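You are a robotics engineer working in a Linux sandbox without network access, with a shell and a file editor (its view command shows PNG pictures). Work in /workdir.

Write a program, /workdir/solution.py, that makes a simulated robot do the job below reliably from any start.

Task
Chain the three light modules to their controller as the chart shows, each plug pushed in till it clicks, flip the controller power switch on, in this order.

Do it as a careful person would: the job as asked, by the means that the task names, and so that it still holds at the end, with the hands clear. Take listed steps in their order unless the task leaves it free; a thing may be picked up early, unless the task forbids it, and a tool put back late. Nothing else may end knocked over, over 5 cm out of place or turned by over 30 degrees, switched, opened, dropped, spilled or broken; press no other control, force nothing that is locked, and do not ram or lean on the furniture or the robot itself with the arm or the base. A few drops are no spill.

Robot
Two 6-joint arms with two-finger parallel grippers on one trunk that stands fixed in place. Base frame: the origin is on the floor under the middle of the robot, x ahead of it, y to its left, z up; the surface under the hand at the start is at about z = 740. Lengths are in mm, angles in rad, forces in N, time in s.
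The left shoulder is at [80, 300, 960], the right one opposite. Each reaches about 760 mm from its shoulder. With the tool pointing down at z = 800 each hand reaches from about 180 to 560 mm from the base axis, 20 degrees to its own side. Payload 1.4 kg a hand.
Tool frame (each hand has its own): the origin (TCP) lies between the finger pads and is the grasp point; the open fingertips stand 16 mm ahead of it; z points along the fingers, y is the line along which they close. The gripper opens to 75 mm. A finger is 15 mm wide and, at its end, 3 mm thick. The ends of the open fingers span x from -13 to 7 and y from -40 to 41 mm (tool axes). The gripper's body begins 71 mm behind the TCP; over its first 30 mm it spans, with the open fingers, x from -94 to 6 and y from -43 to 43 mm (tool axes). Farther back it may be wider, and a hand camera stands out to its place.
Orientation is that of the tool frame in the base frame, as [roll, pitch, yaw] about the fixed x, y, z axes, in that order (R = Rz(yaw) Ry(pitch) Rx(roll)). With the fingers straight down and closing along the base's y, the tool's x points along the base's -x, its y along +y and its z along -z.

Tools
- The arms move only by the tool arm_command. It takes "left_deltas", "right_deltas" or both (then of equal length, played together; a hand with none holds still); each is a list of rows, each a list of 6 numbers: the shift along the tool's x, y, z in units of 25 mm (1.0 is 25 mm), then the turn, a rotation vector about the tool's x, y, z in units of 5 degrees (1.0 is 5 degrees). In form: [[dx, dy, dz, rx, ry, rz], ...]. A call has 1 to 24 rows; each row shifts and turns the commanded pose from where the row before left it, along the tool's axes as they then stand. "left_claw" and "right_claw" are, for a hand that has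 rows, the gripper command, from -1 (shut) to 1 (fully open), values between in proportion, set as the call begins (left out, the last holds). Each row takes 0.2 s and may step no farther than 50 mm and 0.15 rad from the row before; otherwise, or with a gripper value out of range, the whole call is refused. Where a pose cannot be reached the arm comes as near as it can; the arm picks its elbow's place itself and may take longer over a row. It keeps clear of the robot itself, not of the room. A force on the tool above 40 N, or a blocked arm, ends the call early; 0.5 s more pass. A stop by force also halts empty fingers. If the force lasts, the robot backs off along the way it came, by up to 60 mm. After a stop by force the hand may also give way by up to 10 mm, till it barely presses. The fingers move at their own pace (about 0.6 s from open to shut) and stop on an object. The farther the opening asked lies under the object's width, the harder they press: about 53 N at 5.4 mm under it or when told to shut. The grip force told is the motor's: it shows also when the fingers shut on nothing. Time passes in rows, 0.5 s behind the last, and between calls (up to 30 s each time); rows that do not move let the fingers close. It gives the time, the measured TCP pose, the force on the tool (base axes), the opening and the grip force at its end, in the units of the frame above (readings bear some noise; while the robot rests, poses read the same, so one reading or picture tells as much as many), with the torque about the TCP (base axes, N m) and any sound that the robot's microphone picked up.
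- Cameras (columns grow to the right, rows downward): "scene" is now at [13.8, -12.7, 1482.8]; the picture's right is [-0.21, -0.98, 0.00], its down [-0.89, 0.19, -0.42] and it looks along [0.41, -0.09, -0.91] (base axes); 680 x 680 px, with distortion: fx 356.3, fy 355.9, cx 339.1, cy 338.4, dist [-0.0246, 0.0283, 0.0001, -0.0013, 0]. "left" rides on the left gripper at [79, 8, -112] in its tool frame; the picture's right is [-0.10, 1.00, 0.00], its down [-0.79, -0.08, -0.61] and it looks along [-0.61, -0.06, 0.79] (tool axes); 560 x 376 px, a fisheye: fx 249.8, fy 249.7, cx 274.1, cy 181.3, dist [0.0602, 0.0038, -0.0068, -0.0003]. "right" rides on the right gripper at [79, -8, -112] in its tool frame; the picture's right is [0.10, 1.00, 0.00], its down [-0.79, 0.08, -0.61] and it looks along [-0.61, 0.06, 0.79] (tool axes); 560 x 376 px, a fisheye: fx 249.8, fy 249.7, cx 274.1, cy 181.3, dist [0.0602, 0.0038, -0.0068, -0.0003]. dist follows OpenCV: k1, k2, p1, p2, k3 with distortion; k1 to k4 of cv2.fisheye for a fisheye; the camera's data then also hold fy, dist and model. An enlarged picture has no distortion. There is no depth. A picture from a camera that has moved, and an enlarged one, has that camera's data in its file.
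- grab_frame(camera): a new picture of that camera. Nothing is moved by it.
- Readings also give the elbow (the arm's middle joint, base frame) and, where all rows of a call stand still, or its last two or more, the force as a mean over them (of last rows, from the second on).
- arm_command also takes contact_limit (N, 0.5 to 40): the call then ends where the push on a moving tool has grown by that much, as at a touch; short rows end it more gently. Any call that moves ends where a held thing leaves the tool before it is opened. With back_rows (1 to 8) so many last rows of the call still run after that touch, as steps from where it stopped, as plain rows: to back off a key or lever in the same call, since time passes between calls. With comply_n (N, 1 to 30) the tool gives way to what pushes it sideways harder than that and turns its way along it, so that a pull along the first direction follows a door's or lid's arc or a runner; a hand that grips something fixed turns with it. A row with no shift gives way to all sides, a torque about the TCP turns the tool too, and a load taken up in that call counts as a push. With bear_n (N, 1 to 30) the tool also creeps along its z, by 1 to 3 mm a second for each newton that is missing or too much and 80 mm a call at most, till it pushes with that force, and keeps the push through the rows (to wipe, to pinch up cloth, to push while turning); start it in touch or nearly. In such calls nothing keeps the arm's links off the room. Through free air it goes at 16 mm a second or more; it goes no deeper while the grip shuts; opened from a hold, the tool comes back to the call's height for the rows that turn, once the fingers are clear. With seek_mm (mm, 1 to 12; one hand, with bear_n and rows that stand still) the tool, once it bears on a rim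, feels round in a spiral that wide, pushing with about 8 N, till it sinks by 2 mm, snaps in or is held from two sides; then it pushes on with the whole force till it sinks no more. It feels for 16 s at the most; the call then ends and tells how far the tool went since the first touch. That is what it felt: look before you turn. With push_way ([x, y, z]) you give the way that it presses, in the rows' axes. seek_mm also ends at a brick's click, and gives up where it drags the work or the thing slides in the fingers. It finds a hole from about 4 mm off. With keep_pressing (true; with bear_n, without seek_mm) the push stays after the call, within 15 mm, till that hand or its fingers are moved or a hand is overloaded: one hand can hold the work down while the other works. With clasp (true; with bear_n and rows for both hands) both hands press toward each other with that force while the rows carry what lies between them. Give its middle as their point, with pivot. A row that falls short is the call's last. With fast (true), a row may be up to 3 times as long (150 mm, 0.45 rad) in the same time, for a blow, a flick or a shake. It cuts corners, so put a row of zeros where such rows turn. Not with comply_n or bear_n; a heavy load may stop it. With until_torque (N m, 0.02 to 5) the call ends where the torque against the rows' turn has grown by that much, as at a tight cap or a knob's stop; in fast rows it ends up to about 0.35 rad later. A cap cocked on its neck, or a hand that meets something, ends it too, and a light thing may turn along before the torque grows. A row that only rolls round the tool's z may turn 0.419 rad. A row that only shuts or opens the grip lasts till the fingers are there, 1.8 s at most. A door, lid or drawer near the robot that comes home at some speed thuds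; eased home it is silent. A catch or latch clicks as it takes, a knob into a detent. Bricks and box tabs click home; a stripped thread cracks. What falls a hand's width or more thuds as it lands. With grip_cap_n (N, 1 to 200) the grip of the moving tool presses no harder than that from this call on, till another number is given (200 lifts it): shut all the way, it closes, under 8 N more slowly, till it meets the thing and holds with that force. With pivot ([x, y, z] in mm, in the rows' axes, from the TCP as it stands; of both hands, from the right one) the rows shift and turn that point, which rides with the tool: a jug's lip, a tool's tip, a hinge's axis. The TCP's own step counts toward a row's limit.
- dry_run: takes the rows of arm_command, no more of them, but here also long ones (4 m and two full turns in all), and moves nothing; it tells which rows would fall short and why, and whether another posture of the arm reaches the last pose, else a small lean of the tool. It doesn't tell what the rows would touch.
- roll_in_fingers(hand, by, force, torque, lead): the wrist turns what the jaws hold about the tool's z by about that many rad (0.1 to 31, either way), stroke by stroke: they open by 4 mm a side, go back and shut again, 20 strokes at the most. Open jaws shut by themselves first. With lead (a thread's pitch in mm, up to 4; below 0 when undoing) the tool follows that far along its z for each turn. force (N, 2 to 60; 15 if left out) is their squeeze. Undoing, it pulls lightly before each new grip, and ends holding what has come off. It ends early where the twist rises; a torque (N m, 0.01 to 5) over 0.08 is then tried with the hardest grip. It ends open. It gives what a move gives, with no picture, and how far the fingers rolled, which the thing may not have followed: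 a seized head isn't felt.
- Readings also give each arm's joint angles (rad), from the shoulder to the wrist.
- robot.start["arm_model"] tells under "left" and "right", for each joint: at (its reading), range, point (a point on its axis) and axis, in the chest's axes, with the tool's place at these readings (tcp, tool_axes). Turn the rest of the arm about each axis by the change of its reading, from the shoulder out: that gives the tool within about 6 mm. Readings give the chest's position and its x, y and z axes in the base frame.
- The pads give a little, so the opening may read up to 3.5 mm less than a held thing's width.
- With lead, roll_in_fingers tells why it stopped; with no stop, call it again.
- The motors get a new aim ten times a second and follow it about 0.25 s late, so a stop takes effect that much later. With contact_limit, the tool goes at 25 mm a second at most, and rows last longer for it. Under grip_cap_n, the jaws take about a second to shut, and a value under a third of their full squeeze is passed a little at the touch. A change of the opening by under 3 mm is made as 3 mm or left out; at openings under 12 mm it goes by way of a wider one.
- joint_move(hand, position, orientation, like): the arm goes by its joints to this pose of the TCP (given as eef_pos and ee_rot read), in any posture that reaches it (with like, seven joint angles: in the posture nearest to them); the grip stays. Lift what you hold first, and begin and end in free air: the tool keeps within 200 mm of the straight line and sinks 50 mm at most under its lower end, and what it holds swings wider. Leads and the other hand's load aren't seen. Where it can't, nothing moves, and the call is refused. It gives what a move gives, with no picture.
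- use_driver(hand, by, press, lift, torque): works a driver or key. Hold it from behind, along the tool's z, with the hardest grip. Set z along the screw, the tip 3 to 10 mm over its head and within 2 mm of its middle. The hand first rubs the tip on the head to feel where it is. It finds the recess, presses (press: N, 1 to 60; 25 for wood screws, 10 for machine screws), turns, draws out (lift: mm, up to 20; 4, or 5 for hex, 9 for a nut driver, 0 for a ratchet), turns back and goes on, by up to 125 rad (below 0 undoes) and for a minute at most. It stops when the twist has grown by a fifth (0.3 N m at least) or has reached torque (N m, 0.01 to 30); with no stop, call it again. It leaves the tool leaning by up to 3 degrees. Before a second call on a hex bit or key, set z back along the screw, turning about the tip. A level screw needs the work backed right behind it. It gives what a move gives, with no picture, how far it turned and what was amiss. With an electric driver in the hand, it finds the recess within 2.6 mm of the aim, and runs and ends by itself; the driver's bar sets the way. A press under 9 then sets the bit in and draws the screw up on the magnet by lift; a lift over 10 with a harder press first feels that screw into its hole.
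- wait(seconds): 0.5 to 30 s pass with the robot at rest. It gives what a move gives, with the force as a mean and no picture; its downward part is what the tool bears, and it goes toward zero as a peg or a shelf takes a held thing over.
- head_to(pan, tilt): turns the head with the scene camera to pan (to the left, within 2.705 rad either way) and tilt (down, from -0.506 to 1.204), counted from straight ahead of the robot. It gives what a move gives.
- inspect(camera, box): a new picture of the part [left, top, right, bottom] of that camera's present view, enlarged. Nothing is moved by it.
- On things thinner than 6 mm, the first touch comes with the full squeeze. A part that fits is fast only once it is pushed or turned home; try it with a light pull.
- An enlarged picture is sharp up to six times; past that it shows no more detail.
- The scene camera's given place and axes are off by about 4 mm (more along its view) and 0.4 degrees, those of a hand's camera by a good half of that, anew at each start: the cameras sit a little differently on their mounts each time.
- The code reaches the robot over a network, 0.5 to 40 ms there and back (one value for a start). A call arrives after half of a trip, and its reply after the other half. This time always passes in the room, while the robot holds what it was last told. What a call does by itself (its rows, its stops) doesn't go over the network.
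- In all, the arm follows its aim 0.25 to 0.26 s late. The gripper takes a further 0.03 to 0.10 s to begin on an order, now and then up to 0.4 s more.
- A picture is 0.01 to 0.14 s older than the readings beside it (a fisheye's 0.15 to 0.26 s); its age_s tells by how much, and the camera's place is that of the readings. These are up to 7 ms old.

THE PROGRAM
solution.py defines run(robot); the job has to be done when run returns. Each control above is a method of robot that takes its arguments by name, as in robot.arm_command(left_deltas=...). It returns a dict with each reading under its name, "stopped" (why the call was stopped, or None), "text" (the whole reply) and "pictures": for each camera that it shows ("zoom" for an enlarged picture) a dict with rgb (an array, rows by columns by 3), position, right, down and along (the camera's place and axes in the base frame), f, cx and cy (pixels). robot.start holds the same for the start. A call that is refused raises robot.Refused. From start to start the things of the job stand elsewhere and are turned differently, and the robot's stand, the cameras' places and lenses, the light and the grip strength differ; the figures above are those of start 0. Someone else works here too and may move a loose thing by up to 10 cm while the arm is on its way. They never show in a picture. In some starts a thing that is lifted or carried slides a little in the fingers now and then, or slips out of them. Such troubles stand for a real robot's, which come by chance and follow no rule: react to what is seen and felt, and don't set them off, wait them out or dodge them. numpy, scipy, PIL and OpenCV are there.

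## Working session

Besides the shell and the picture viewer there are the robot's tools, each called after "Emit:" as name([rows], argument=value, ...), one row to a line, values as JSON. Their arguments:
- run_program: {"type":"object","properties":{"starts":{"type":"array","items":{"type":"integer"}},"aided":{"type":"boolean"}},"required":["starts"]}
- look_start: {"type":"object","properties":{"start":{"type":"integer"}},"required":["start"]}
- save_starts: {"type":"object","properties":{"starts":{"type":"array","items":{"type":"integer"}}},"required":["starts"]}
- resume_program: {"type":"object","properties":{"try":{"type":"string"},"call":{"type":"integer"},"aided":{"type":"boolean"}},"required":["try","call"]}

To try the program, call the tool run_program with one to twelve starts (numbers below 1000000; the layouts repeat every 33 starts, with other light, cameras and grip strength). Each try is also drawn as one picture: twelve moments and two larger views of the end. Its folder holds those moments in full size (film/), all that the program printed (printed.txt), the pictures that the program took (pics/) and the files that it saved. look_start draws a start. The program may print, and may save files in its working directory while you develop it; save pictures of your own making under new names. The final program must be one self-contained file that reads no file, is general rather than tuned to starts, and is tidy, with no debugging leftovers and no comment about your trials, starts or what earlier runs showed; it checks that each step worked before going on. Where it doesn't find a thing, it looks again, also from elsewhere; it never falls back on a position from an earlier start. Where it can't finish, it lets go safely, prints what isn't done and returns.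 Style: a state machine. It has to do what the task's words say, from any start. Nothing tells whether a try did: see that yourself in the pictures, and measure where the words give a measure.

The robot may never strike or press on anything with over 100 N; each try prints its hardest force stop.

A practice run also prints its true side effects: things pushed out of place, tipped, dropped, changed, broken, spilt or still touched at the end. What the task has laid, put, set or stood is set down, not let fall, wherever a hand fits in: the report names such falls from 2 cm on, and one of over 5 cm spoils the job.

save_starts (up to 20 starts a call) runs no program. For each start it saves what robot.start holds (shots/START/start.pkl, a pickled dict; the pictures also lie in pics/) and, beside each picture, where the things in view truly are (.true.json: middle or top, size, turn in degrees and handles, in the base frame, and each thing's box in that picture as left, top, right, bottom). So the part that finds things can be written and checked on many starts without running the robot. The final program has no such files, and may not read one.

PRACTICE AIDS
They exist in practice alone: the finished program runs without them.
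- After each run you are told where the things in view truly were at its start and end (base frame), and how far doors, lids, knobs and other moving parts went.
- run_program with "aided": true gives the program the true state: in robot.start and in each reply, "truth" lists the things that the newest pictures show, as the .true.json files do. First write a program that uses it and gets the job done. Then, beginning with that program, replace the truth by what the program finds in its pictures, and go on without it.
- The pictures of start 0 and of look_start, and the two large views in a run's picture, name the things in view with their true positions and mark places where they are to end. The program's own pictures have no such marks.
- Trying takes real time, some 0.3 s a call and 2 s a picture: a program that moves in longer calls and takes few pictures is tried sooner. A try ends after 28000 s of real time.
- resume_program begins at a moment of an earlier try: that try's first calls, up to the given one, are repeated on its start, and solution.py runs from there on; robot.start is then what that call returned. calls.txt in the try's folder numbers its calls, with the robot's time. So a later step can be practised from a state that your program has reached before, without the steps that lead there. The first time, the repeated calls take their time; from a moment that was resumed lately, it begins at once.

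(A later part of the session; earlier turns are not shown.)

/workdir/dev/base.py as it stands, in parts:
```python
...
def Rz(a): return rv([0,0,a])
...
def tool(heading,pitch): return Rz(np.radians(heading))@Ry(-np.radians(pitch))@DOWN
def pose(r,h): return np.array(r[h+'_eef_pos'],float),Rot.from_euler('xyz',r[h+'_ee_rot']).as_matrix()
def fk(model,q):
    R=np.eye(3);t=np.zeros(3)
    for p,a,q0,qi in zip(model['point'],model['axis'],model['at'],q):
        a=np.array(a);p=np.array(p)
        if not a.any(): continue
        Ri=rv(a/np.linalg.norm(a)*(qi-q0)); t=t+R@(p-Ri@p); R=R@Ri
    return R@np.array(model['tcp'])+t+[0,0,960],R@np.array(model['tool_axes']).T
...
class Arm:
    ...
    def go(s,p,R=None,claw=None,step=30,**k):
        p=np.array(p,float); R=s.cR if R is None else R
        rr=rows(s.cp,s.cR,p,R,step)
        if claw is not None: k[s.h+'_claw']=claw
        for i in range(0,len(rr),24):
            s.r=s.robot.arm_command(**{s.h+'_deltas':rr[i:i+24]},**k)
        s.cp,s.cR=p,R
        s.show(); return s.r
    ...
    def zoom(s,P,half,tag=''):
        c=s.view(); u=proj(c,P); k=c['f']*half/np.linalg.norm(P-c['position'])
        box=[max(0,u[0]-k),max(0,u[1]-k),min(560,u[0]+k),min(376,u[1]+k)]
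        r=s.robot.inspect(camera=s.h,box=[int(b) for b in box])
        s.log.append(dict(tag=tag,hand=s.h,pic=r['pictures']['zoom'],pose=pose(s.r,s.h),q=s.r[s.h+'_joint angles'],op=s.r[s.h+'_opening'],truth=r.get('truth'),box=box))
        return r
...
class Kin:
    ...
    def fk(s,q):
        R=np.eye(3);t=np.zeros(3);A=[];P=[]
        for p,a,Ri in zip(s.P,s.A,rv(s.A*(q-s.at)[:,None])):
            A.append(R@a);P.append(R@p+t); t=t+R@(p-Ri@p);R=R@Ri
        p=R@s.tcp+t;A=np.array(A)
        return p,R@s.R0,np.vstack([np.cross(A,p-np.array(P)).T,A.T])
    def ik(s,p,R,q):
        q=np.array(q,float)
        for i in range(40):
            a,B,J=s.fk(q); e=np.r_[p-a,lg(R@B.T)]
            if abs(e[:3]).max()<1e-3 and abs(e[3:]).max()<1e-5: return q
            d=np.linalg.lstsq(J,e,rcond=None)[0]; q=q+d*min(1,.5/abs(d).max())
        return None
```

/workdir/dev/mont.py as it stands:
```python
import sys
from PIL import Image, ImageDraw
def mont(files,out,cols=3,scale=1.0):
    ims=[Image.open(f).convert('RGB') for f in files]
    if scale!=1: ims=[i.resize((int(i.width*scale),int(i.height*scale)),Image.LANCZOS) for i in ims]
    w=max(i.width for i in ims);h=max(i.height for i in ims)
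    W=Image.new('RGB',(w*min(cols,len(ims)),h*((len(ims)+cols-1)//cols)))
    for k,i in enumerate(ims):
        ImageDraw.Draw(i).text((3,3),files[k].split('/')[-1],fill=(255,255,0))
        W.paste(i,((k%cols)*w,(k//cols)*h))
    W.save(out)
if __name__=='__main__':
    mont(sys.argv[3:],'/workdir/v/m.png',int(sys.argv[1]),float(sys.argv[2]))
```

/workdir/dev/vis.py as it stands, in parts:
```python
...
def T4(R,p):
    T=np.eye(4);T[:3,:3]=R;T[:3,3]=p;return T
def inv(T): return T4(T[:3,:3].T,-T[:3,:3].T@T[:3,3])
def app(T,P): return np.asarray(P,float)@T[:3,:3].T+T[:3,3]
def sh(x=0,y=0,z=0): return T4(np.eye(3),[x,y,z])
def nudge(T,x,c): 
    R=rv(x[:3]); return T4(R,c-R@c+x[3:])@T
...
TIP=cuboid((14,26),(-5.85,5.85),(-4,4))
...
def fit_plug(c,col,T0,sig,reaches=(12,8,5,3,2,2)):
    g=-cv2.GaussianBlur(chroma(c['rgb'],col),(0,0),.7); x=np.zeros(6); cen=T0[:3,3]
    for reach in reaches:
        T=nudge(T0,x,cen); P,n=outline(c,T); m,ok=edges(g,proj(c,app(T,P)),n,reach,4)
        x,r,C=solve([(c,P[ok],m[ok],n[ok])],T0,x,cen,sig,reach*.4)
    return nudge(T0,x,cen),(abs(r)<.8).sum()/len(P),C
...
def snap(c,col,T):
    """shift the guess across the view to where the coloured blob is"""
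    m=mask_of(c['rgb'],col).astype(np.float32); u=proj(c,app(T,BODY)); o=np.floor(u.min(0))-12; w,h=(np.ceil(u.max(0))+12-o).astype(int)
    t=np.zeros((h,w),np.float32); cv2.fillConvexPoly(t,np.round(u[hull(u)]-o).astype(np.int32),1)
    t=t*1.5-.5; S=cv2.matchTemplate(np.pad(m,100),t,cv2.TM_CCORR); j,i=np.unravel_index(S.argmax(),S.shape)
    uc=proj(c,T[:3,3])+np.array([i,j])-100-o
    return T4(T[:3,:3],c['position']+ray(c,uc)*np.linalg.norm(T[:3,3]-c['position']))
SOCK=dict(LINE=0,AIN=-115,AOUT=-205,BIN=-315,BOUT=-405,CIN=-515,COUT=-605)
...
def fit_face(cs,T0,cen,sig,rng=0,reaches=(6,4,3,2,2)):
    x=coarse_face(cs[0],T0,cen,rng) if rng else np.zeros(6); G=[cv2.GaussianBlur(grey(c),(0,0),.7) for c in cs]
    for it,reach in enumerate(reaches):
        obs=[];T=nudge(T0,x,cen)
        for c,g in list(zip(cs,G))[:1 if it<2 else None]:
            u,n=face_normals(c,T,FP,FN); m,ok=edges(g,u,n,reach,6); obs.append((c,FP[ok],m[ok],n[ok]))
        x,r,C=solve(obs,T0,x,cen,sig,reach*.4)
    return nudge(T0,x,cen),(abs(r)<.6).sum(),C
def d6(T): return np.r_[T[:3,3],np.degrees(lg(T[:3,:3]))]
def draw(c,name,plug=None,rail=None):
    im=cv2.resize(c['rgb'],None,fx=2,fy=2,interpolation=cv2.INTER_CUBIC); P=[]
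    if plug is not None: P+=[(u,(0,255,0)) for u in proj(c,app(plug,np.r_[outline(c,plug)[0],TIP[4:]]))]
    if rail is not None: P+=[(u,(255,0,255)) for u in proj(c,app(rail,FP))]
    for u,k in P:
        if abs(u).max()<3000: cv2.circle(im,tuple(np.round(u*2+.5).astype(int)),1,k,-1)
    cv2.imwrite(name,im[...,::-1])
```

View /workdir/v/m.png

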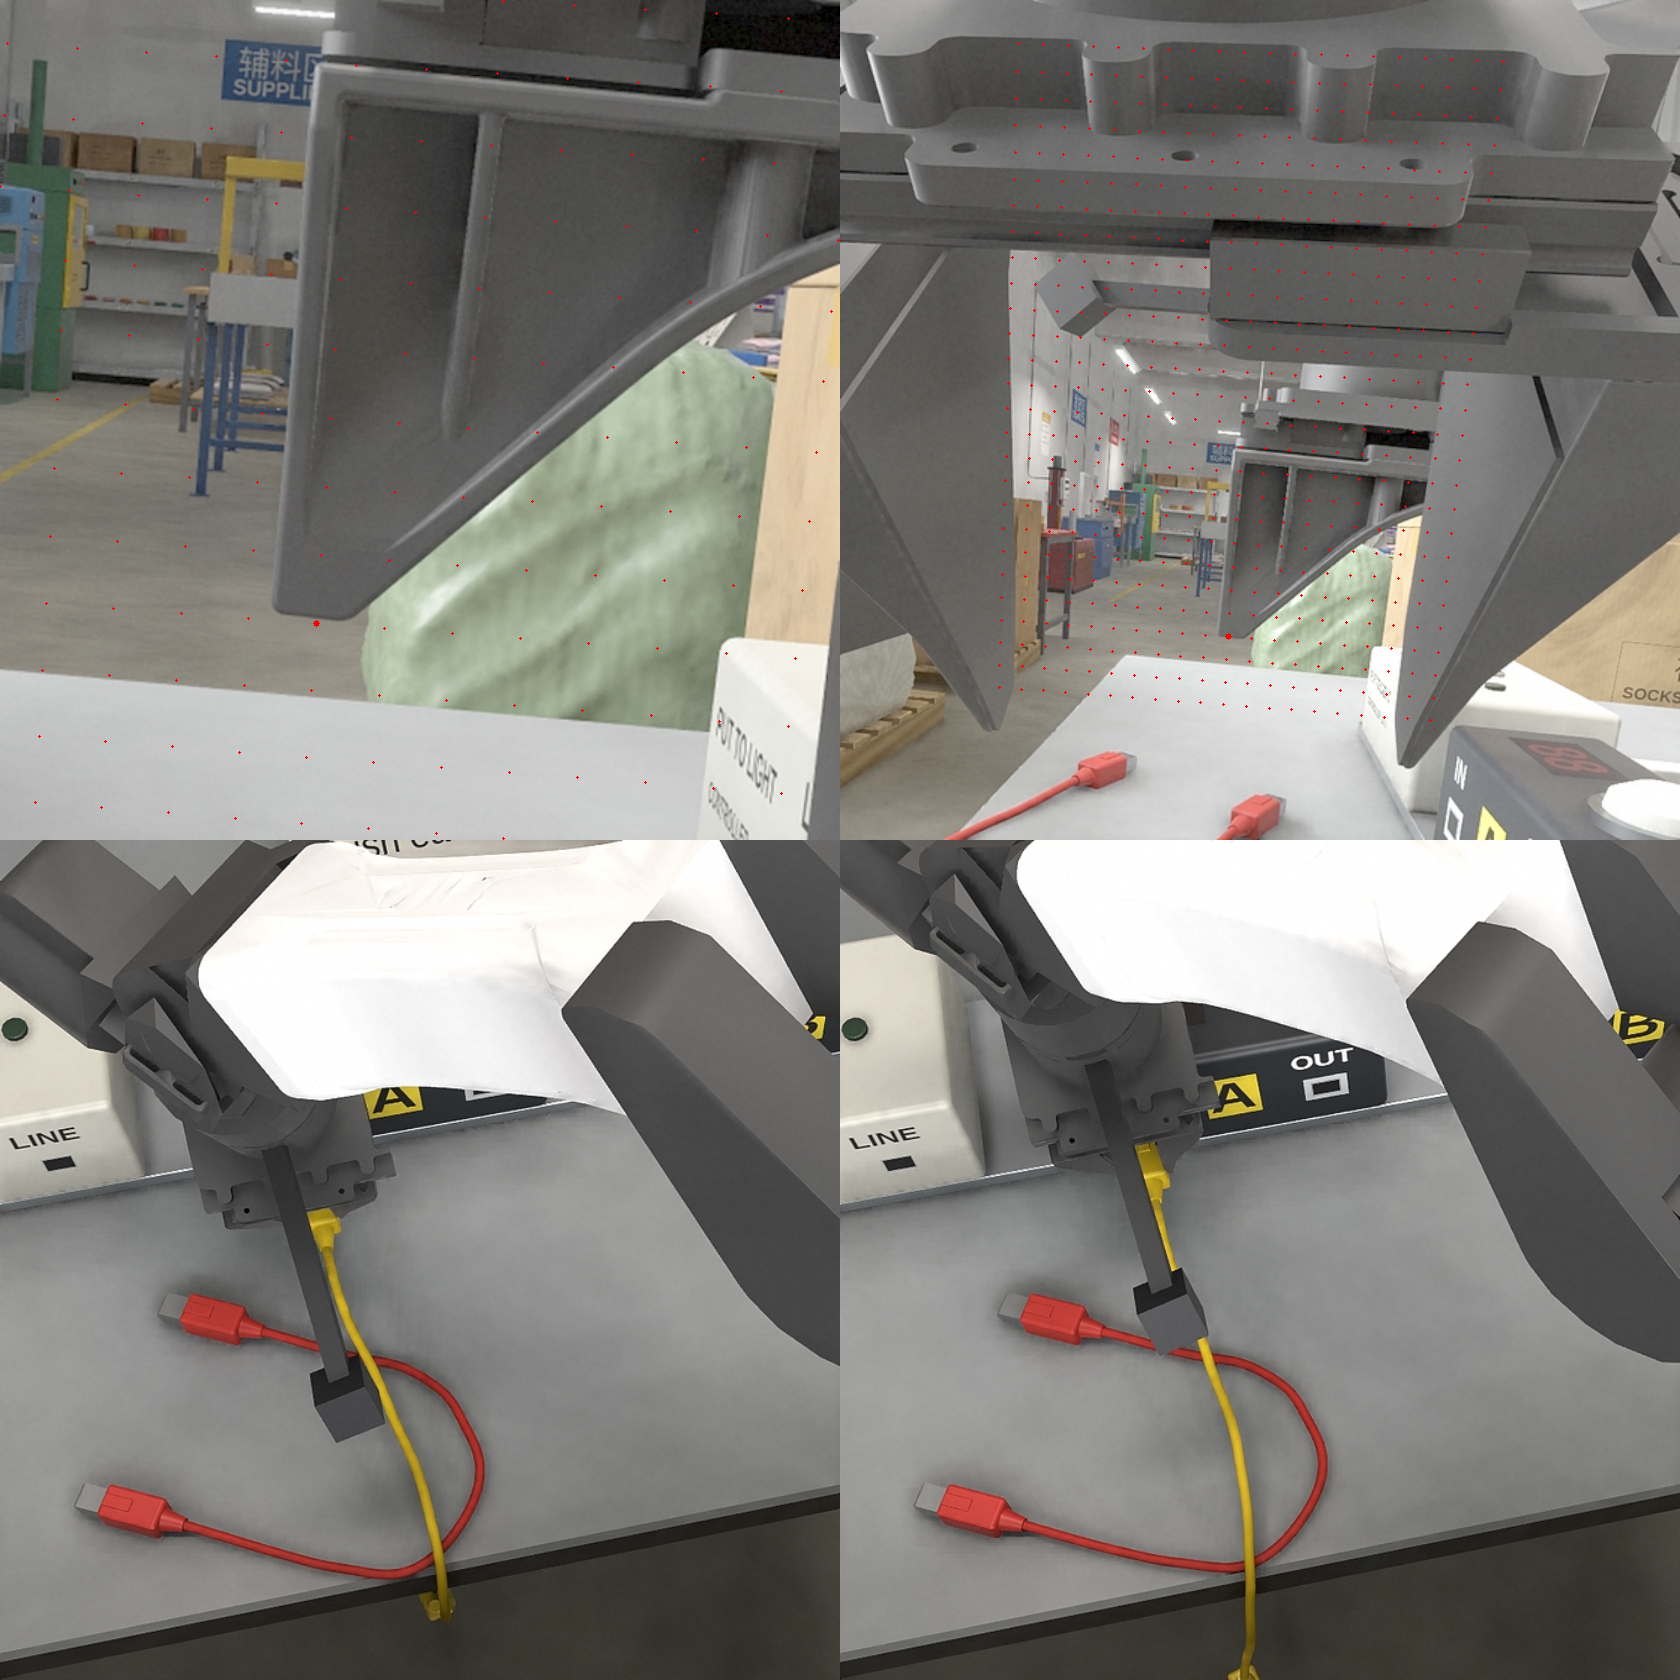

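```bash
cd /workdir
cat > dev/exp.py <<'EOF'
A=np.array
def plugs(r,k='y'): return [(t['centre'],t.get('yaw'),t.get('tilt'),t.get('foot_top_z')) for t in r['truth'] if 'plug' in t['name'] and t['name'][0]==k]
GR=T4(tool(0,38),[-8,0,10.5])
class X(Arm):
    quiet=False
    def tcp(a): p,Q=pose(a.r,a.h); return T4(Q,p)
    def to(a,T,**k): return a.go(T[:3,3],T[:3,:3],**k)
    def by(a,T,**k): return a.to(T@inv(a.tcp())@T4(a.cR,a.cp),**k)
    def show(a,tag=''):
        if not a.quiet: Arm.show(a,tag)
    def pick(a,t,col):
        Rp=Rz(np.radians(t['yaw']+90)); P=T4(Rp,A(t['centre'])-Rp[:,0]*1.5)
        a.to(P@sh(0,0,90)@GR,claw=-.1)
        for up in (50,15):
            a.to(P@sh(0,0,up)@GR,step=15)
            c=a.zoom(P[:3,3],35)['pictures']['zoom']
            P,q,C=fit_plug(c,col,snap(c,col,P),[.06]*3+[10]*3)
        a.by(P@GR,step=5)
        c=a.zoom(P[:3,3],35)['pictures']['zoom']
        P,q,C=fit_plug(c,col,snap(c,col,P),[.06]*3+[10]*3); print('tcp in plug',d6(inv(P)@a.tcp()@inv(T4(GR[:3,:3],[0,0,0]))),q)
        a.go(a.cp,claw=-1); a.H=inv(a.tcp())@P; a.col=col; a.P0=P
    def inhand(a):
        P=a.tcp()@a.H; c=a.zoom(P[:3,3]+P[:3,0]*8,35)['pictures']['zoom']
        P,q,C=fit_plug(c,a.col,snap(c,a.col,P),[.1]*3+[5]*3); a.H=inv(a.tcp())@P
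        a.hq=d6(inv(a.H)@inv(T4(GR[:3,:3],[0,0,0]))),q; return c,P
EOF
cat > dev/t5.py <<'EOF'
def run(robot):
    log=[]
    L=X(robot,'left',log);R=X(robot,'right',log); L.quiet=R.quiet=True
    tr=robot.start['truth']
    y=[t for t in tr if t['name']=='yellow plug']
    near=robot.start['head pan, tilt'][0]>-.1
    t=y[0] if near else y[1]
    L.go([400,330,950],tool(-90,15))
    a=R; a.go([400,-200,880],tool(40,0)); a.pick(t,'yellow')
    T0=T4(a.cR,a.cp); c0=a.P0[:3,3]
    def st(tag,dx,dy,dz,rot):
        a.to(nudge(T0,A([0,0,np.radians(rot),dx,dy,dz]),c0),step=8)
        r=L.zoom(A([380,t['centre'][1]-40,745.]),170,tag); print(tag,dx,dy,dz,rot,plugs(r))
    st('0',0,0,0,0); st('up',0,0,12,0)
    for k in range(1,7): st('rot',0,0,12,-15*k)
    st('up',0,0,30,-90)
    for k in range(1,4): st('mv',(470-c0[0])*k/3,0,30,-90)
    pickle.dump(log,open('out.pkl','wb'))
    print(' '*3000)
EOF
cat dev/base.py dev/vis.py dev/exp.py dev/t5.py > solution.py
```

```text
(no output)
```

Emit:
run_program(starts=[14,19], aided=true)

```text
start 14: the program ran to its end; ended at 26 s after 34 calls; force stops 0; side effects: wj yellow lead a is still touched; picture: runs/008_start14/film.png
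truly, at the start (base frame, mm): yellow patch lead middle [399.0, -64.0, 743.0]; yellow plug middle [352.0, 31.0, 747.0], turned -2.0 degrees; yellow plug middle [452.0, 28.0, 747.0], turned -2.0 degrees; blue patch lead middle [438.0, -347.0, 743.0]; blue plug middle [474.0, -447.0, 747.0], turned 172.0 degrees; blue plug middle [375.0, -433.0, 747.0], turned 172.0 degrees; red patch lead middle [413.0, 216.0, 743.0]; red plug middle [337.0, 290.0, 747.0], turned 18.0 degrees; red plug middle [432.0, 321.0, 747.0], turned 18.0 degrees; controller power switch middle [555.0, 220.0, 819.0], turned to -7.0 degrees (shut -7.0, open 7.0)
truly, at the end (base frame, mm): yellow patch lead middle [365.0, 4.0, 755.0]; yellow plug middle [469.0, 30.0, 782.0], turned -92.0 degrees; yellow plug middle [445.0, -19.0, 747.0], turned -72.0 degrees; blue patch lead middle [438.0, -347.0, 743.0]; blue plug middle [474.0, -447.0, 747.0], turned 172.0 degrees; blue plug middle [375.0, -433.0, 747.0], turned 172.0 degrees; red patch lead middle [413.0, 216.0, 743.0]; red plug middle [337.0, 290.0, 747.0], turned 18.0 degrees; red plug middle [432.0, 321.0, 747.0], turned 18.0 degrees; controller power switch middle [555.0, 220.0, 819.0], turned to -7.0 degrees (shut -7.0, open 7.0); wiring chart middle [849.0, -81.0, 873.0], turned -92.0 degrees
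truly, parts that move: controller power switch turns from -7 (shut) to 7 (open) degrees: -7 at the start, -7 to -7 on the way, -7 at the end

start 19: the program ran to its end; ended at 24 s after 34 calls; force stops 0; side effects: wj yellow lead b is still touched; picture: runs/008_start19/film.png
truly, at the start (base frame, mm): yellow patch lead middle [400.0, -184.0, 743.0]; yellow plug middle [372.0, -81.0, 747.0], turned -13.0 degrees; yellow plug middle [470.0, -104.0, 747.0], turned -13.0 degrees; blue patch lead middle [444.0, -332.0, 743.0]; blue plug middle [465.0, -436.0, 747.0], turned 163.0 degrees; blue plug middle [369.0, -407.0, 747.0], turned 163.0 degrees; red patch lead middle [352.0, 158.0, 743.0]; red plug middle [342.0, 263.0, 747.0], turned -22.0 degrees; red plug middle [434.0, 225.0, 747.0], turned -22.0 degrees; controller power switch middle [555.0, 220.0, 819.0], turned to -7.0 degrees (shut -7.0, open 7.0); wiring chart middle [804.0, -148.0, 873.0], turned -75.0 degrees
truly, at the end (base frame, mm): yellow patch lead middle [349.0, -62.0, 749.0]; yellow plug middle [407.0, 23.0, 747.0], turned -67.0 degrees; yellow plug middle [465.0, -107.0, 770.0], turned -102.0 degrees; blue patch lead middle [444.0, -332.0, 743.0]; blue plug middle [465.0, -436.0, 747.0], turned 163.0 degrees; blue plug middle [369.0, -407.0, 747.0], turned 163.0 degrees; red patch lead middle [352.0, 158.0, 743.0]; red plug middle [342.0, 263.0, 747.0], turned -22.0 degrees; red plug middle [434.0, 225.0, 747.0], turned -22.0 degrees; controller power switch middle [555.0, 220.0, 819.0], turned to -7.0 degrees (shut -7.0, open 7.0); wiring chart middle [804.0, -148.0, 873.0], turned -75.0 degrees
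truly, parts that move: controller power switch turns from -7 (shut) to 7 (open) degrees: -7 at the start, -7 to -7 on the way, -7 at the end
```

```bash
cd /workdir; for d in $(ls -d runs/* | tail -2); do cat $d/printed.txt | sed 's/ *$//'; done;  python3 dev/mont.py 6 0.58 $(for d in $(ls -d runs/* | tail -2); do ls $d/pics/*zoom.png | tail -12; done)
```

```text
tcp in plug [-9.58  1.08 10.79 -0.14  0.21  0.14] 0.9529411764705882
0 0 0 0 0 [([354.0, 31.0, 747.0], -2.0, 90, [740.0, 754.0]), ([452.0, 28.0, 747.0], -2.0, 90, [740.0, 754.0])]
up 0 0 12 0 [([352.0, 29.0, 747.0], -2.0, 89, [740.0, 755.0]), ([452.0, 28.0, 747.0], -2.0, 90, [740.0, 754.0])]
rot 0 0 12 -15 [([358.0, 28.0, 753.0], -17.0, 91, [745.0, 760.0]), ([452.0, 28.0, 747.0], -2.0, 90, [740.0, 754.0])]
rot 0 0 12 -30 [([359.0, 28.0, 754.0], -31.0, 91, [746.0, 761.0]), ([452.0, 28.0, 747.0], -11.0, 90, [740.0, 754.0])]
rot 0 0 12 -45 [([359.0, 27.0, 755.0], -46.0, 91, [747.0, 763.0]), ([450.0, 27.0, 747.0], -21.0, 90, [740.0, 754.0])]
rot 0 0 12 -60 [([358.0, 26.0, 756.0], -61.0, 92, [747.0, 764.0]), ([443.0, 21.0, 747.0], -33.0, 90, [740.0, 754.0])]
rot 0 0 12 -75 [([361.0, 27.0, 763.0], -76.0, 93, [754.0, 771.0]), ([428.0, 11.0, 747.0], -41.0, 90, [740.0, 754.0])]
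rot 0 0 12 -90 [([360.0, 27.0, 761.0], -91.0, 92, [752.0, 769.0]), ([415.0, 6.0, 747.0], -52.0, 90, [740.0, 754.0])]
up 0 0 30 -90 [([356.0, 22.0, 766.0], -91.0, 91, [758.0, 774.0]), ([407.0, 3.0, 747.0], -52.0, 90, [740.0, 754.0])]
mv 37.54305875002827 0 30 -90 [([395.0, 28.0, 779.0], -92.0, 92, [770.0, 788.0]), ([407.0, 3.0, 747.0], -52.0, 90, [740.0, 754.0])]
mv 75.08611750005655 0 30 -90 [([432.0, 30.0, 781.0], -92.0, 93, [772.0, 790.0]), ([417.0, -2.0, 747.0], -57.0, 90, [740.0, 754.0])]
mv 112.62917625008481 0 30 -90 [([469.0, 30.0, 782.0], -92.0, 93, [774.0, 791.0]), ([445.0, -19.0, 747.0], -72.0, 90, [740.0, 754.0])]

tcp in plug [-7.33 -0.59 11.18 -0.16  0.18  0.22] 0.9704142011834319
0 0 0 0 0 [([372.0, -81.0, 747.0], -13.0, 90, [740.0, 754.0]), ([473.0, -103.0, 747.0], -13.0, 90, [740.0, 755.0])]
up 0 0 12 0 [([372.0, -81.0, 747.0], -13.0, 90, [740.0, 754.0]), ([470.0, -104.0, 747.0], -13.0, 90, [740.0, 754.0])]
rot 0 0 12 -15 [([372.0, -81.0, 747.0], -15.0, 90, [740.0, 754.0]), ([471.0, -109.0, 751.0], -28.0, 91, [744.0, 759.0])]
rot 0 0 12 -30 [([371.0, -81.0, 747.0], -25.0, 90, [740.0, 754.0]), ([470.0, -109.0, 753.0], -43.0, 91, [745.0, 760.0])]
rot 0 0 12 -45 [([370.0, -78.0, 747.0], -36.0, 90, [740.0, 754.0]), ([469.0, -109.0, 754.0], -58.0, 91, [746.0, 762.0])]
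rot 0 0 12 -60 [([370.0, -64.0, 747.0], -50.0, 90, [740.0, 754.0]), ([469.0, -108.0, 754.0], -73.0, 92, [746.0, 762.0])]
rot 0 0 12 -75 [([374.0, -42.0, 747.0], -60.0, 90, [740.0, 754.0]), ([468.0, -107.0, 755.0], -87.0, 92, [747.0, 764.0])]
rot 0 0 12 -90 [([383.0, -19.0, 747.0], -68.0, 90, [740.0, 754.0]), ([471.0, -105.0, 763.0], -102.0, 93, [754.0, 772.0])]
up 0 0 30 -90 [([407.0, 23.0, 747.0], -67.0, 90, [740.0, 754.0]), ([465.0, -108.0, 767.0], -102.0, 92, [759.0, 775.0])]
mv -0.8897608539310037 0 30 -90 [([407.0, 23.0, 747.0], -67.0, 90, [740.0, 754.0]), ([465.0, -108.0, 768.0], -102.0, 92, [760.0, 776.0])]
mv -1.7795217078620074 0 30 -90 [([407.0, 23.0, 747.0], -67.0, 90, [740.0, 754.0]), ([465.0, -107.0, 769.0], -102.0, 92, [761.0, 777.0])]
mv -2.669282561793011 0 30 -90 [([407.0, 23.0, 747.0], -67.0, 90, [740.0, 754.0]), ([465.0, -107.0, 770.0], -102.0, 92, [761.0, 778.0])]
```

View /workdir/v/m.png

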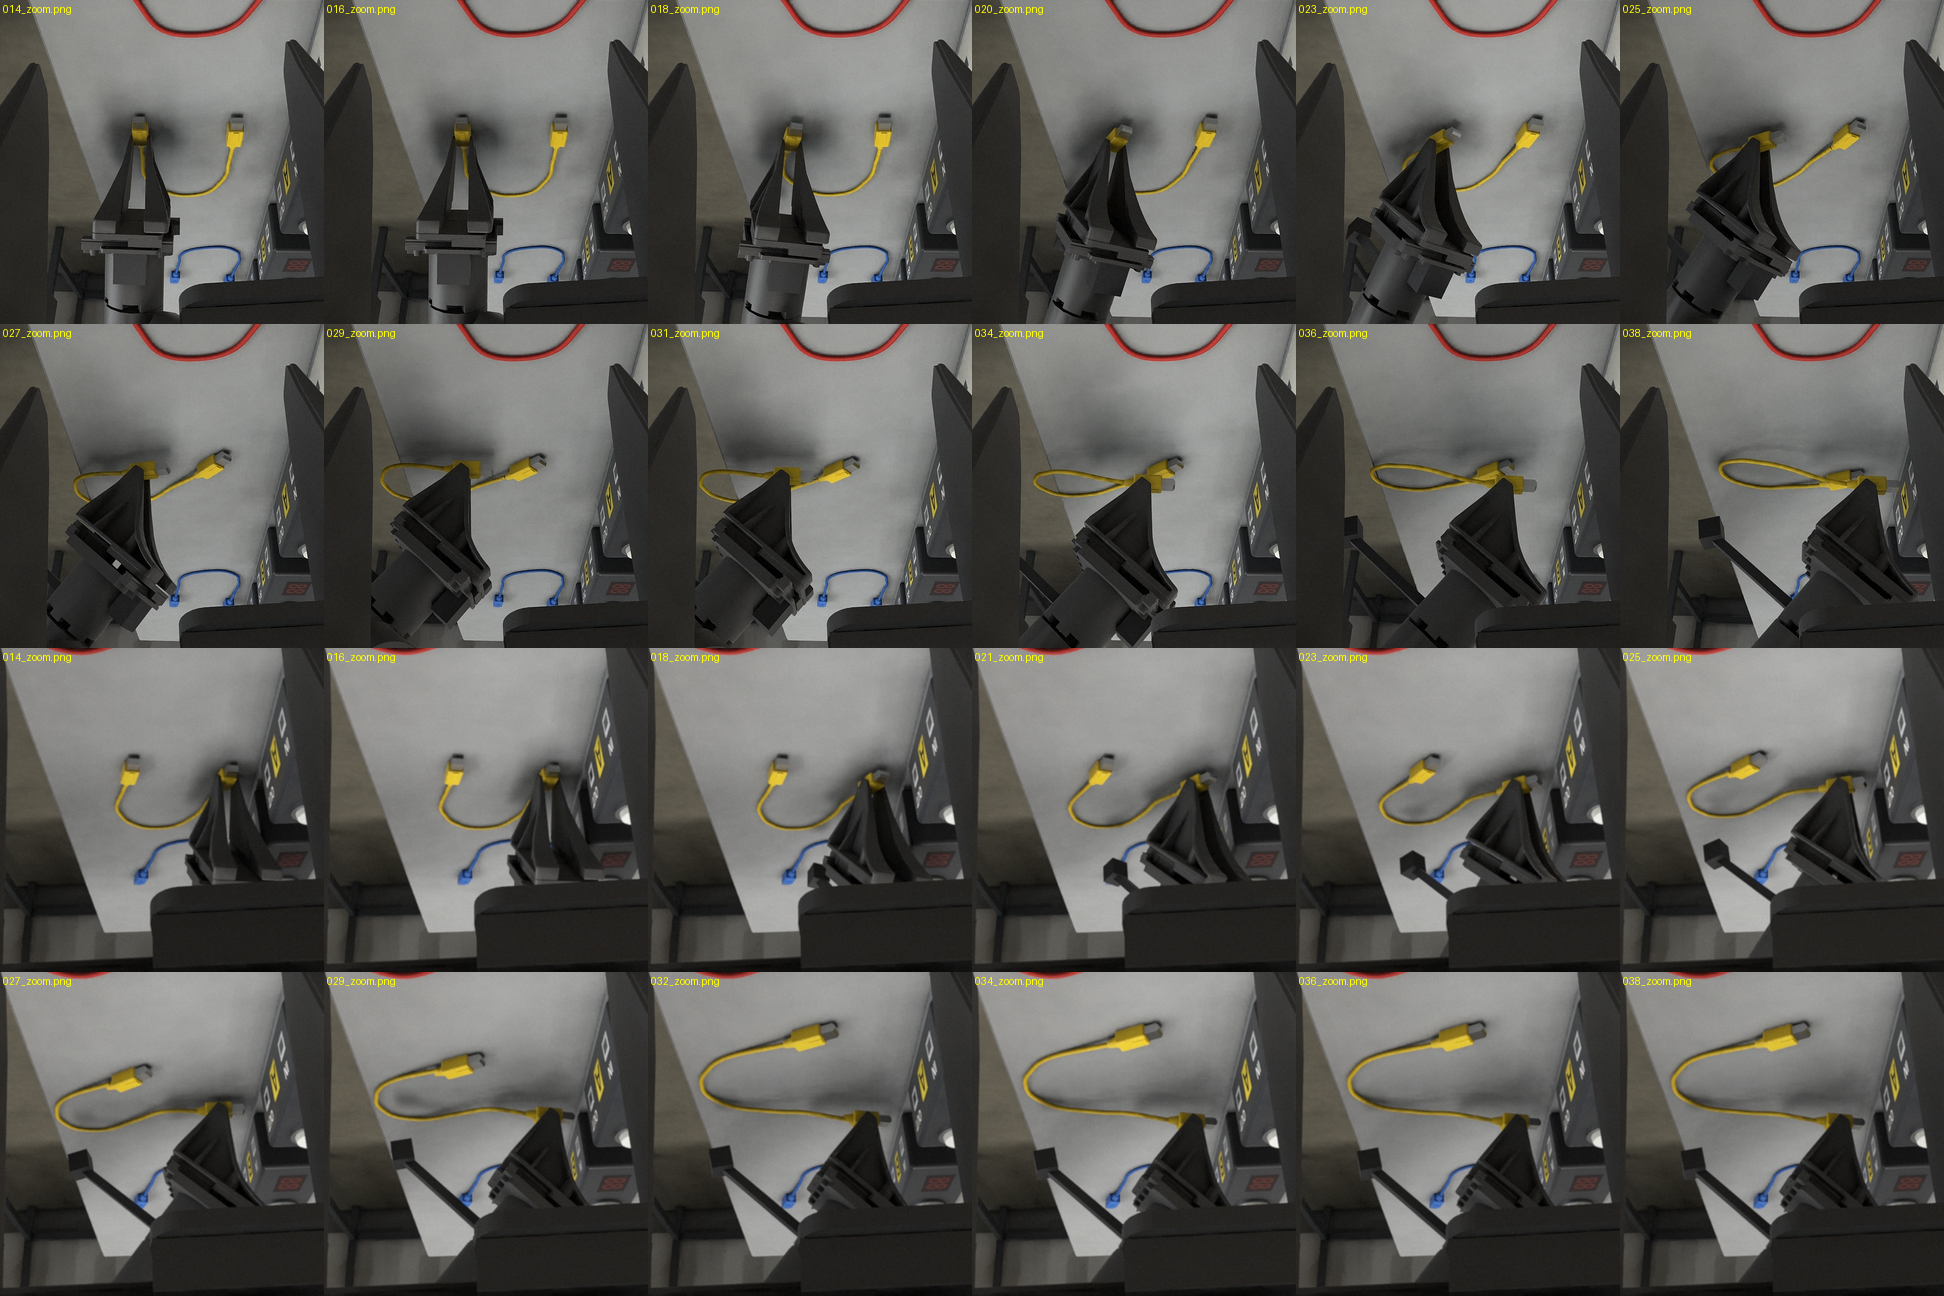

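```bash
cd /workdir
cat > dev/t6.py <<'EOF'
def run(robot):
    log=[];mv=[]
    L=X(robot,'left',log);a=X(robot,'right',log); a.quiet=True
    tr=robot.start['truth']
    sw=[t for t in tr if 'switch' in t['name']][0]['centre']; rail=sh(sw[0]-49,sw[1]-60,776)
    t=[t for t in tr if t['name']=='yellow plug'][0]
    a.go([400,-200,880],tool(40,0)); a.pick(t,'yellow')
    T0=T4(a.cR,a.cp); c0=a.P0[:3,3]
    a.to(sh(0,0,20)@T0,step=8)
    for k in range(1,4): a.to(nudge(T0,A([0,0,np.radians(-30*k),0,0,20]),c0+[100,0,0]),step=12)
    S=sh(0,SOCK['AIN'],0); a.quiet=False
    a.to(rail@S@sh(-27-30,0,5)@inv(a.H),step=10)
    rng=60;n=0
    def meas():
        nonlocal rail,rng
        r=a.zoom(app(rail@S,[0,-30,0]),100); w=r['pictures']['zoom']; c,P=a.inhand()
        rail,q,C=fit_face([w,c],rail,app(rail@S,[0,0,0]),[.06]*3+[10]*3,rng); rng=16
        print('   TIP',d6(inv(rail@S)@P@sh(27)),q,a.hq,plugs(r)[:1]); draw(c,'d%02d.png'%len(log),P,rail)
        return inv(rail@S)@P@sh(27)
    for gap in (20,14,8,4):
        meas(); a.by(rail@S@sh(-27-gap,0,0)@inv(a.H),step=3)
    meas()
    k=Kin(robot.start['arm_model']['right'])
    for i in range(12):
        a.go(a.cp+rail[:3,0]*(4 if i<4 else 7),step=2); meas()
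        mv.append((a.h,a.cp,a.cR,{k:v for k,v in a.r.items() if k.startswith(a.h)}))
        if a.r['stopped'] or 'click' in a.r['text']: break
    print(a.r['text'])
    pickle.dump((log,mv,robot.start['arm_model']),open('out.pkl','wb'))
    print(' '*3000)
EOF
cat dev/base.py dev/vis.py dev/exp.py dev/t6.py > solution.py
```

```text
(no output)
```

Emit:
run_program(starts=[14], aided=true)

```text
start 14: the program ran to its end; ended at 39 s after 64 calls; force stops 0; side effects: wj yellow lead a is still touched; picture: runs/009_start14/film.png
truly, at the start (base frame, mm): yellow patch lead middle [399.0, -64.0, 743.0]; yellow plug middle [352.0, 31.0, 747.0], turned -2.0 degrees; yellow plug middle [452.0, 28.0, 747.0], turned -2.0 degrees; blue patch lead middle [438.0, -347.0, 743.0]; blue plug middle [474.0, -447.0, 747.0], turned 172.0 degrees; blue plug middle [375.0, -433.0, 747.0], turned 172.0 degrees; red patch lead middle [413.0, 216.0, 743.0]; red plug middle [337.0, 290.0, 747.0], turned 18.0 degrees; red plug middle [432.0, 321.0, 747.0], turned 18.0 degrees; controller power switch middle [555.0, 220.0, 819.0], turned to -7.0 degrees (shut -7.0, open 7.0)
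truly, at the end (base frame, mm): yellow patch lead middle [390.0, 10.0, 760.0]; yellow plug middle [484.0, 44.0, 779.0], turned -88.0 degrees; yellow plug middle [470.0, 24.0, 747.0], turned -50.0 degrees; blue patch lead middle [438.0, -347.0, 743.0]; blue plug middle [474.0, -447.0, 747.0], turned 172.0 degrees; blue plug middle [375.0, -433.0, 747.0], turned 172.0 degrees; red patch lead middle [413.0, 216.0, 743.0]; red plug middle [337.0, 290.0, 747.0], turned 18.0 degrees; red plug middle [432.0, 321.0, 747.0], turned 18.0 degrees; controller power switch middle [555.0, 220.0, 819.0], turned to -7.0 degrees (shut -7.0, open 7.0); wiring chart middle [849.0, -81.0, 873.0], turned -92.0 degrees
truly, parts that move: controller power switch turns from -7 (shut) to 7 (open) degrees: -7 at the start, -7 to -7 on the way, -7 at the end
```

```bash
cd /workdir; d=$(ls -d runs/* | tail -1); cat $d/printed.txt | sed 's/ *$//' | grep -v '^left\|^chest'; python3 - $d <<'EOF'
import sys
exec(open('/workdir/dev/base.py').read())
log,mv,model=pickle.load(open(sys.argv[1]+'/out.pkl','rb'))
for h,cp,cR,r in mv:
    k=Kin(model[h]); q=np.array(r[h+'_joint angles'])[k.k]; p,R=pose(r,h)
    qm=k.ik(p,R,q); qc=k.ik(cp,cR,q); J=k.fk(qm)[2].copy(); J[:3]/=1000
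    print((qc-qm)*1e3,J.T@np.r_[r[h+'_force'],r[h+'_wrist_torque']],r[h+'_force'],r[h+'_wrist_torque'])
print(J)
EOF
```

```text
tcp in plug [-8.15  0.98  9.58  0.05  0.18  0.17] 0.9047619047619048
 r t 16.4 at [440.1  44.7 782.7] err [-2.46 -0.23 -8.55] [-0.47  0.61 -0.14] F [2.7, 2.4, -1.8] op 15.0 55.3 None []
   TIP [-33.36   7.41  -1.03   1.59  -0.12  -0.79] 214 (array([-6.29,  1.93, 10.49,  0.25, -0.01,  0.41]), np.float64(0.7932960893854749)) [([445.0, 53.0, 773.0], -91.0, 92, [765.0, 781.0])]
 r t 18.3 at [452.9  38.9 789.7] err [-3.11  1.09 -2.78] [ 0.07  0.27 -0.26] F [-2.2, -2.1, -1.5] op 15.0 54.9 None []
   TIP [-21.12   2.14   6.39   0.57  -0.79   0.06] 211 (array([-6.3 ,  1.8 ,  9.96,  0.17, -0.07,  0.26]), np.float64(0.7808988764044944)) [([458.0, 47.0, 781.0], -90.0, 92, [773.0, 789.0])]
 r t 19.8 at [461.2  37.6 789.9] err [-2.    1.98  3.44] [ 0.42 -0.41 -0.24] F [-5.2, -5.6, 0.1] op 15.0 55.1 None []
   TIP [-13.07  -0.28   6.62   0.22  -1.2   -0.22] 207 (array([-6.29,  1.92, 10.26,  0.2 ,  0.16,  0.46]), np.float64(0.8)) [([467.0, 46.0, 782.0], -90.0, 92, [774.0, 790.0])]
 r t 21.1 at [466.8  35.9 783.7] err [-1.46  0.32  3.33] [ 0.26 -0.43 -0.31] F [-3.7, -2.9, 0.6] op 15.0 54.9 None []
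   TIP [-6.57 -1.63 -0.59 -0.11 -0.13 -0.21] 212 (array([-6.25,  1.91,  9.94,  0.14,  0.09,  0.45]), np.float64(0.7865168539325843)) [([472.0, 43.0, 775.0], -90.0, 91, [767.0, 782.0])]
 r t 22.2 at [469.7  37.9 784.2] err [-1.13  0.76  3.3 ] [ 0.01 -0.58 -0.21] F [-2.8, -3.9, 0.9] op 15.0 54.5 None []
   TIP [-4.72  0.17 -0.28 -0.3  -0.47  0.33] 220 (array([-6.04,  2.12, 10.23,  0.25,  0.03,  0.55]), np.float64(0.7808988764044944)) [([475.0, 45.0, 775.0], -90.0, 91, [768.0, 783.0])]
 r t 23.5 at [473.3  37.4 783.9] err [-1.53  0.24  3.14] [-0.09 -0.47 -0.22] F [-4.4, -4.2, 0.1] op 15.0 55.1 None []
   TIP [-2.37  0.45 -0.2  -0.24 -0.29  1.02] 218 (array([-6.43,  1.6 , 10.17,  0.2 ,  0.12,  0.42]), np.float64(0.7808988764044944)) [([479.0, 45.0, 775.0], -90.0, 91, [767.0, 782.0])]
 r t 24.8 at [476.   37.8 784.6] err [-2.83  0.66  3.97] [-0.09 -0.41 -0.11] F [-3.7, -3.4, -0.4] op 15.0 54.2 None []
   TIP [ 0.4   0.7   0.49 -0.34 -0.62  0.97] 225 (array([-6.29,  1.67, 10.36,  0.29,  0.11,  0.5 ]), np.float64(0.7877094972067039)) [([481.0, 45.0, 776.0], -90.0, 91, [768.0, 783.0])]
 r t 25.8 at [476.8  37.7 784.9] err [-6.02  0.58  4.42] [-0.55  0.13  0.16] F [-4.4, -2.3, 2.0] op 15.0 54.9 None []
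   TIP [ 0.18  0.66  0.66 -0.76 -0.24  1.66] 224 (array([-6.04,  1.96, 10.08,  0.25,  0.16,  0.44]), np.float64(0.7921348314606742)) [([482.0, 45.0, 776.0], -89.0, 90, [768.0, 783.0])]
 r t 26.9 at [477.7  37.  785.3] err [-9.12 -0.08  4.98] [-0.73  0.75  0.58] F [-5.8, -4.0, 1.6] op 15.0 55.1 None []
   TIP [ 2.73  0.22  0.07 -1.15  1.1   1.27] 215 (array([-6.17,  1.67, 10.18,  0.28,  0.1 ,  0.47]), np.float64(0.8033707865168539)) [([482.0, 45.0, 776.0], -89.0, 90, [769.0, 783.0])]
 r t 28.4 at [478.9  37.  786.1] err [-14.92  -0.11   5.98] [-1.38  1.73  0.83] F [-10.9, -6.3, 3.2] op 15.0 55.1 None []
   TIP [ 3.19  0.3   0.2  -1.75  2.09  1.89] 205 (array([-6.1 ,  1.54, 10.29,  0.22,  0.23,  0.39]), np.float64(0.8)) [([483.0, 45.0, 776.0], -89.0, 89, [769.0, 784.0])]
 r t 29.9 at [479.5  37.2 786.8] err [-21.32   0.09   6.85] [-1.32  2.89  0.71] F [-11.7, -6.0, 5.5] op 15.0 54.8 None []
   TIP [ 3.48  0.24  0.1  -1.64  3.26  1.72] 205 (array([-6.33,  1.93, 10.44,  0.18,  0.18,  0.38]), np.float64(0.7865168539325843)) [([483.0, 45.0, 777.0], -89.0, 88, [769.0, 785.0])]
 r t 31.4 at [480.2  37.5 787.7] err [-27.61   0.37   7.94] [-1.34  4.44  0.61] F [-14.0, -7.5, 7.3] op 15.0 54.7 None []
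   TIP [ 4.17  0.15 -0.17 -1.59  4.4   1.26] 204 (array([-6.21,  2.2 , 10.07,  0.01,  0.34,  0.49]), np.float64(0.7877094972067039)) [([483.0, 45.0, 778.0], -89.0, 86, [769.0, 786.0])]
 r t 32.9 at [481.1  37.3 788.6] err [-33.71   0.12   9.06] [-1.43  5.7   0.62] F [-15.5, -6.9, 8.2] op 15.2 55.4 None []
   TIP [ 3.77  0.21 -0.07 -1.45  5.39  1.5 ] 208 (array([-5.97,  1.95, 10.23, -0.2 ,  0.53,  0.46]), np.float64(0.7932960893854749)) [([483.0, 45.0, 778.0], -89.0, 85, [769.0, 787.0])]
 r t 34.4 at [481.6  37.4 789.1] err [-40.21   0.19   9.79] [-1.87  6.75  0.7 ] F [-17.2, -8.7, 10.0] op 15.2 55.0 None []
   TIP [ 4.25  0.18 -0.26 -1.41  5.96  1.39] 197 (array([-5.95,  1.62, 10.33, -0.75,  0.92,  0.44]), np.float64(0.7932960893854749)) [([484.0, 45.0, 778.0], -89.0, 84, [769.0, 788.0])]
 r t 35.9 at [482.1  37.4 790. ] err [-46.7    0.14  10.93] [-2.25  8.16  0.8 ] F [-18.1, -8.1, 9.9] op 15.2 55.0 None []
   TIP [ 4.31  0.19 -0.36 -1.31  7.1   1.51] 196 (array([-6.09,  1.89, 10.31, -1.22,  1.28,  0.38]), np.float64(0.8176795580110497)) [([484.0, 45.0, 779.0], -88.0, 83, [769.0, 789.0])]
 r t 37.3 at [483.1  37.5 790.8] err [-52.7    0.18  11.96] [-2.57  9.51  0.87] F [-19.8, -7.8, 10.8] op 15.2 54.4 None []
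   TIP [ 4.28  0.2  -0.45 -1.12  8.27  1.69] 199 (array([-5.74,  1.96, 10.42, -1.74,  1.62,  0.3 ]), np.float64(0.8)) [([484.0, 44.0, 779.0], -88.0, 82, [769.0, 789.0])]
 r t 38.8 at [483.7  37.7 791.3] err [-59.09   0.32  12.68] [-2.97 10.91  1.03] F [-21.2, -9.0, 12.3] op 15.2 54.6 None []
   TIP [ 4.37  0.22 -0.51 -1.09  8.94  1.89] 195 (array([-5.76,  2.  , 10.02, -2.24,  2.02,  0.24]), np.float64(0.7900552486187845)) [([484.0, 44.0, 779.0], -88.0, 81, [768.0, 790.0])]
clock: 38.8
right_eef_pos: [483.7, 37.7, 791.3]
right_ee_rot: [-3.044, 0.431, -3.044]
right_force: [-21.2, -9.0, 12.3]
right_wrist_torque: [0.78, -0.44, -0.53]
right_opening: 15.2
right_grip_force: 54.6
right_joint angles: [0.73, 1.114, 0.0, 0.878, 0.85, 1.901, 0.602]
right_elbow: [252.2, -128.9, 1076.0]
right joints allow a turn about the tool's z of: [1.396, -2.618]
head pan, tilt: [-0.079, 1.037]

[ -5.08  11.07 -10.16   1.47 -10.14  -5.45] [-0.34  0.94  1.93  1.29  0.22 -0.1 ] [-4.4, -4.2, 0.1] [0.01, -0.1, -0.09]
[ -7.1   15.02 -13.85   0.37  -9.55  -5.78] [-0.2   1.06  1.78  1.14  0.13 -0.12] [-3.7, -3.4, -0.4] [-0.02, -0.05, -0.04]
[-10.71  16.96 -11.63 -15.8   -8.21  -5.13] [ 0.43 -0.32  0.85  0.81  0.06  0.01] [-4.4, -2.3, 2.0] [0.04, -0.13, -0.1]
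[-11.74  23.19 -17.44 -24.64  -0.89  -1.42] [ 0.2   0.31  1.73  1.39  0.12 -0.1 ] [-5.8, -4.0, 1.6] [0.01, -0.1, -0.08]
[-18.    26.9  -13.75 -53.76   1.29  -5.05] [ 0.9   0.18  2.73  2.29 -0.09 -0.02] [-10.9, -6.3, 3.2] [0.23, -0.19, -0.13]
[-22.22  35.27 -19.27 -75.95  11.29 -17.94] [ 1.3  -1.15  1.92  2.07 -0.23  0.1 ] [-11.7, -6.0, 5.5] [0.44, -0.27, -0.13]
[ -25.02   38.2   -11.92 -111.24   25.46  -30.26] [ 1.34 -1.73  2.1   2.55 -0.25  0.17] [-14.0, -7.5, 7.3] [0.55, -0.3, -0.23]
[ -27.95   44.87  -14.09 -136.35   36.18  -38.48] [ 2.03 -2.22  1.87  2.59 -0.54  0.32] [-15.5, -6.9, 8.2] [0.7, -0.34, -0.29]
[ -33.83   49.8   -15.92 -160.91   40.08  -45.15] [ 1.77 -2.74  2.05  3.14 -0.4   0.29] [-17.2, -8.7, 10.0] [0.69, -0.35, -0.37]
[ -37.8    51.56   -9.07 -194.63   49.16  -51.43] [ 2.24 -2.69  2.04  3.26 -0.58  0.39] [-18.1, -8.1, 9.9] [0.7, -0.38, -0.45]
[ -41.19   51.48   -0.05 -227.27   58.14  -57.22] [ 2.9  -3.06  1.93  3.5  -0.86  0.47] [-19.8, -7.8, 10.8] [0.79, -0.38, -0.48]
[ -45.16   49.79   10.29 -260.6    67.08  -61.51] [ 2.82 -3.58  1.87  3.93 -0.8   0.45] [-21.2, -9.0, 12.3] [0.78, -0.44, -0.53]
[[-0.34 -0.13 -0.21 -0.18  0.1  -0.  ]
 [ 0.42 -0.11 -0.19 -0.16 -0.13  0.04]
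 [ 0.   -0.52 -0.28 -0.04  0.03 -0.  ]
 [ 0.   -0.67 -0.67 -0.67 -0.71  0.42]
 [ 0.    0.75  0.75  0.75 -0.64 -0.06]
 [ 1.    0.    0.    0.   -0.29 -0.9 ]]
```

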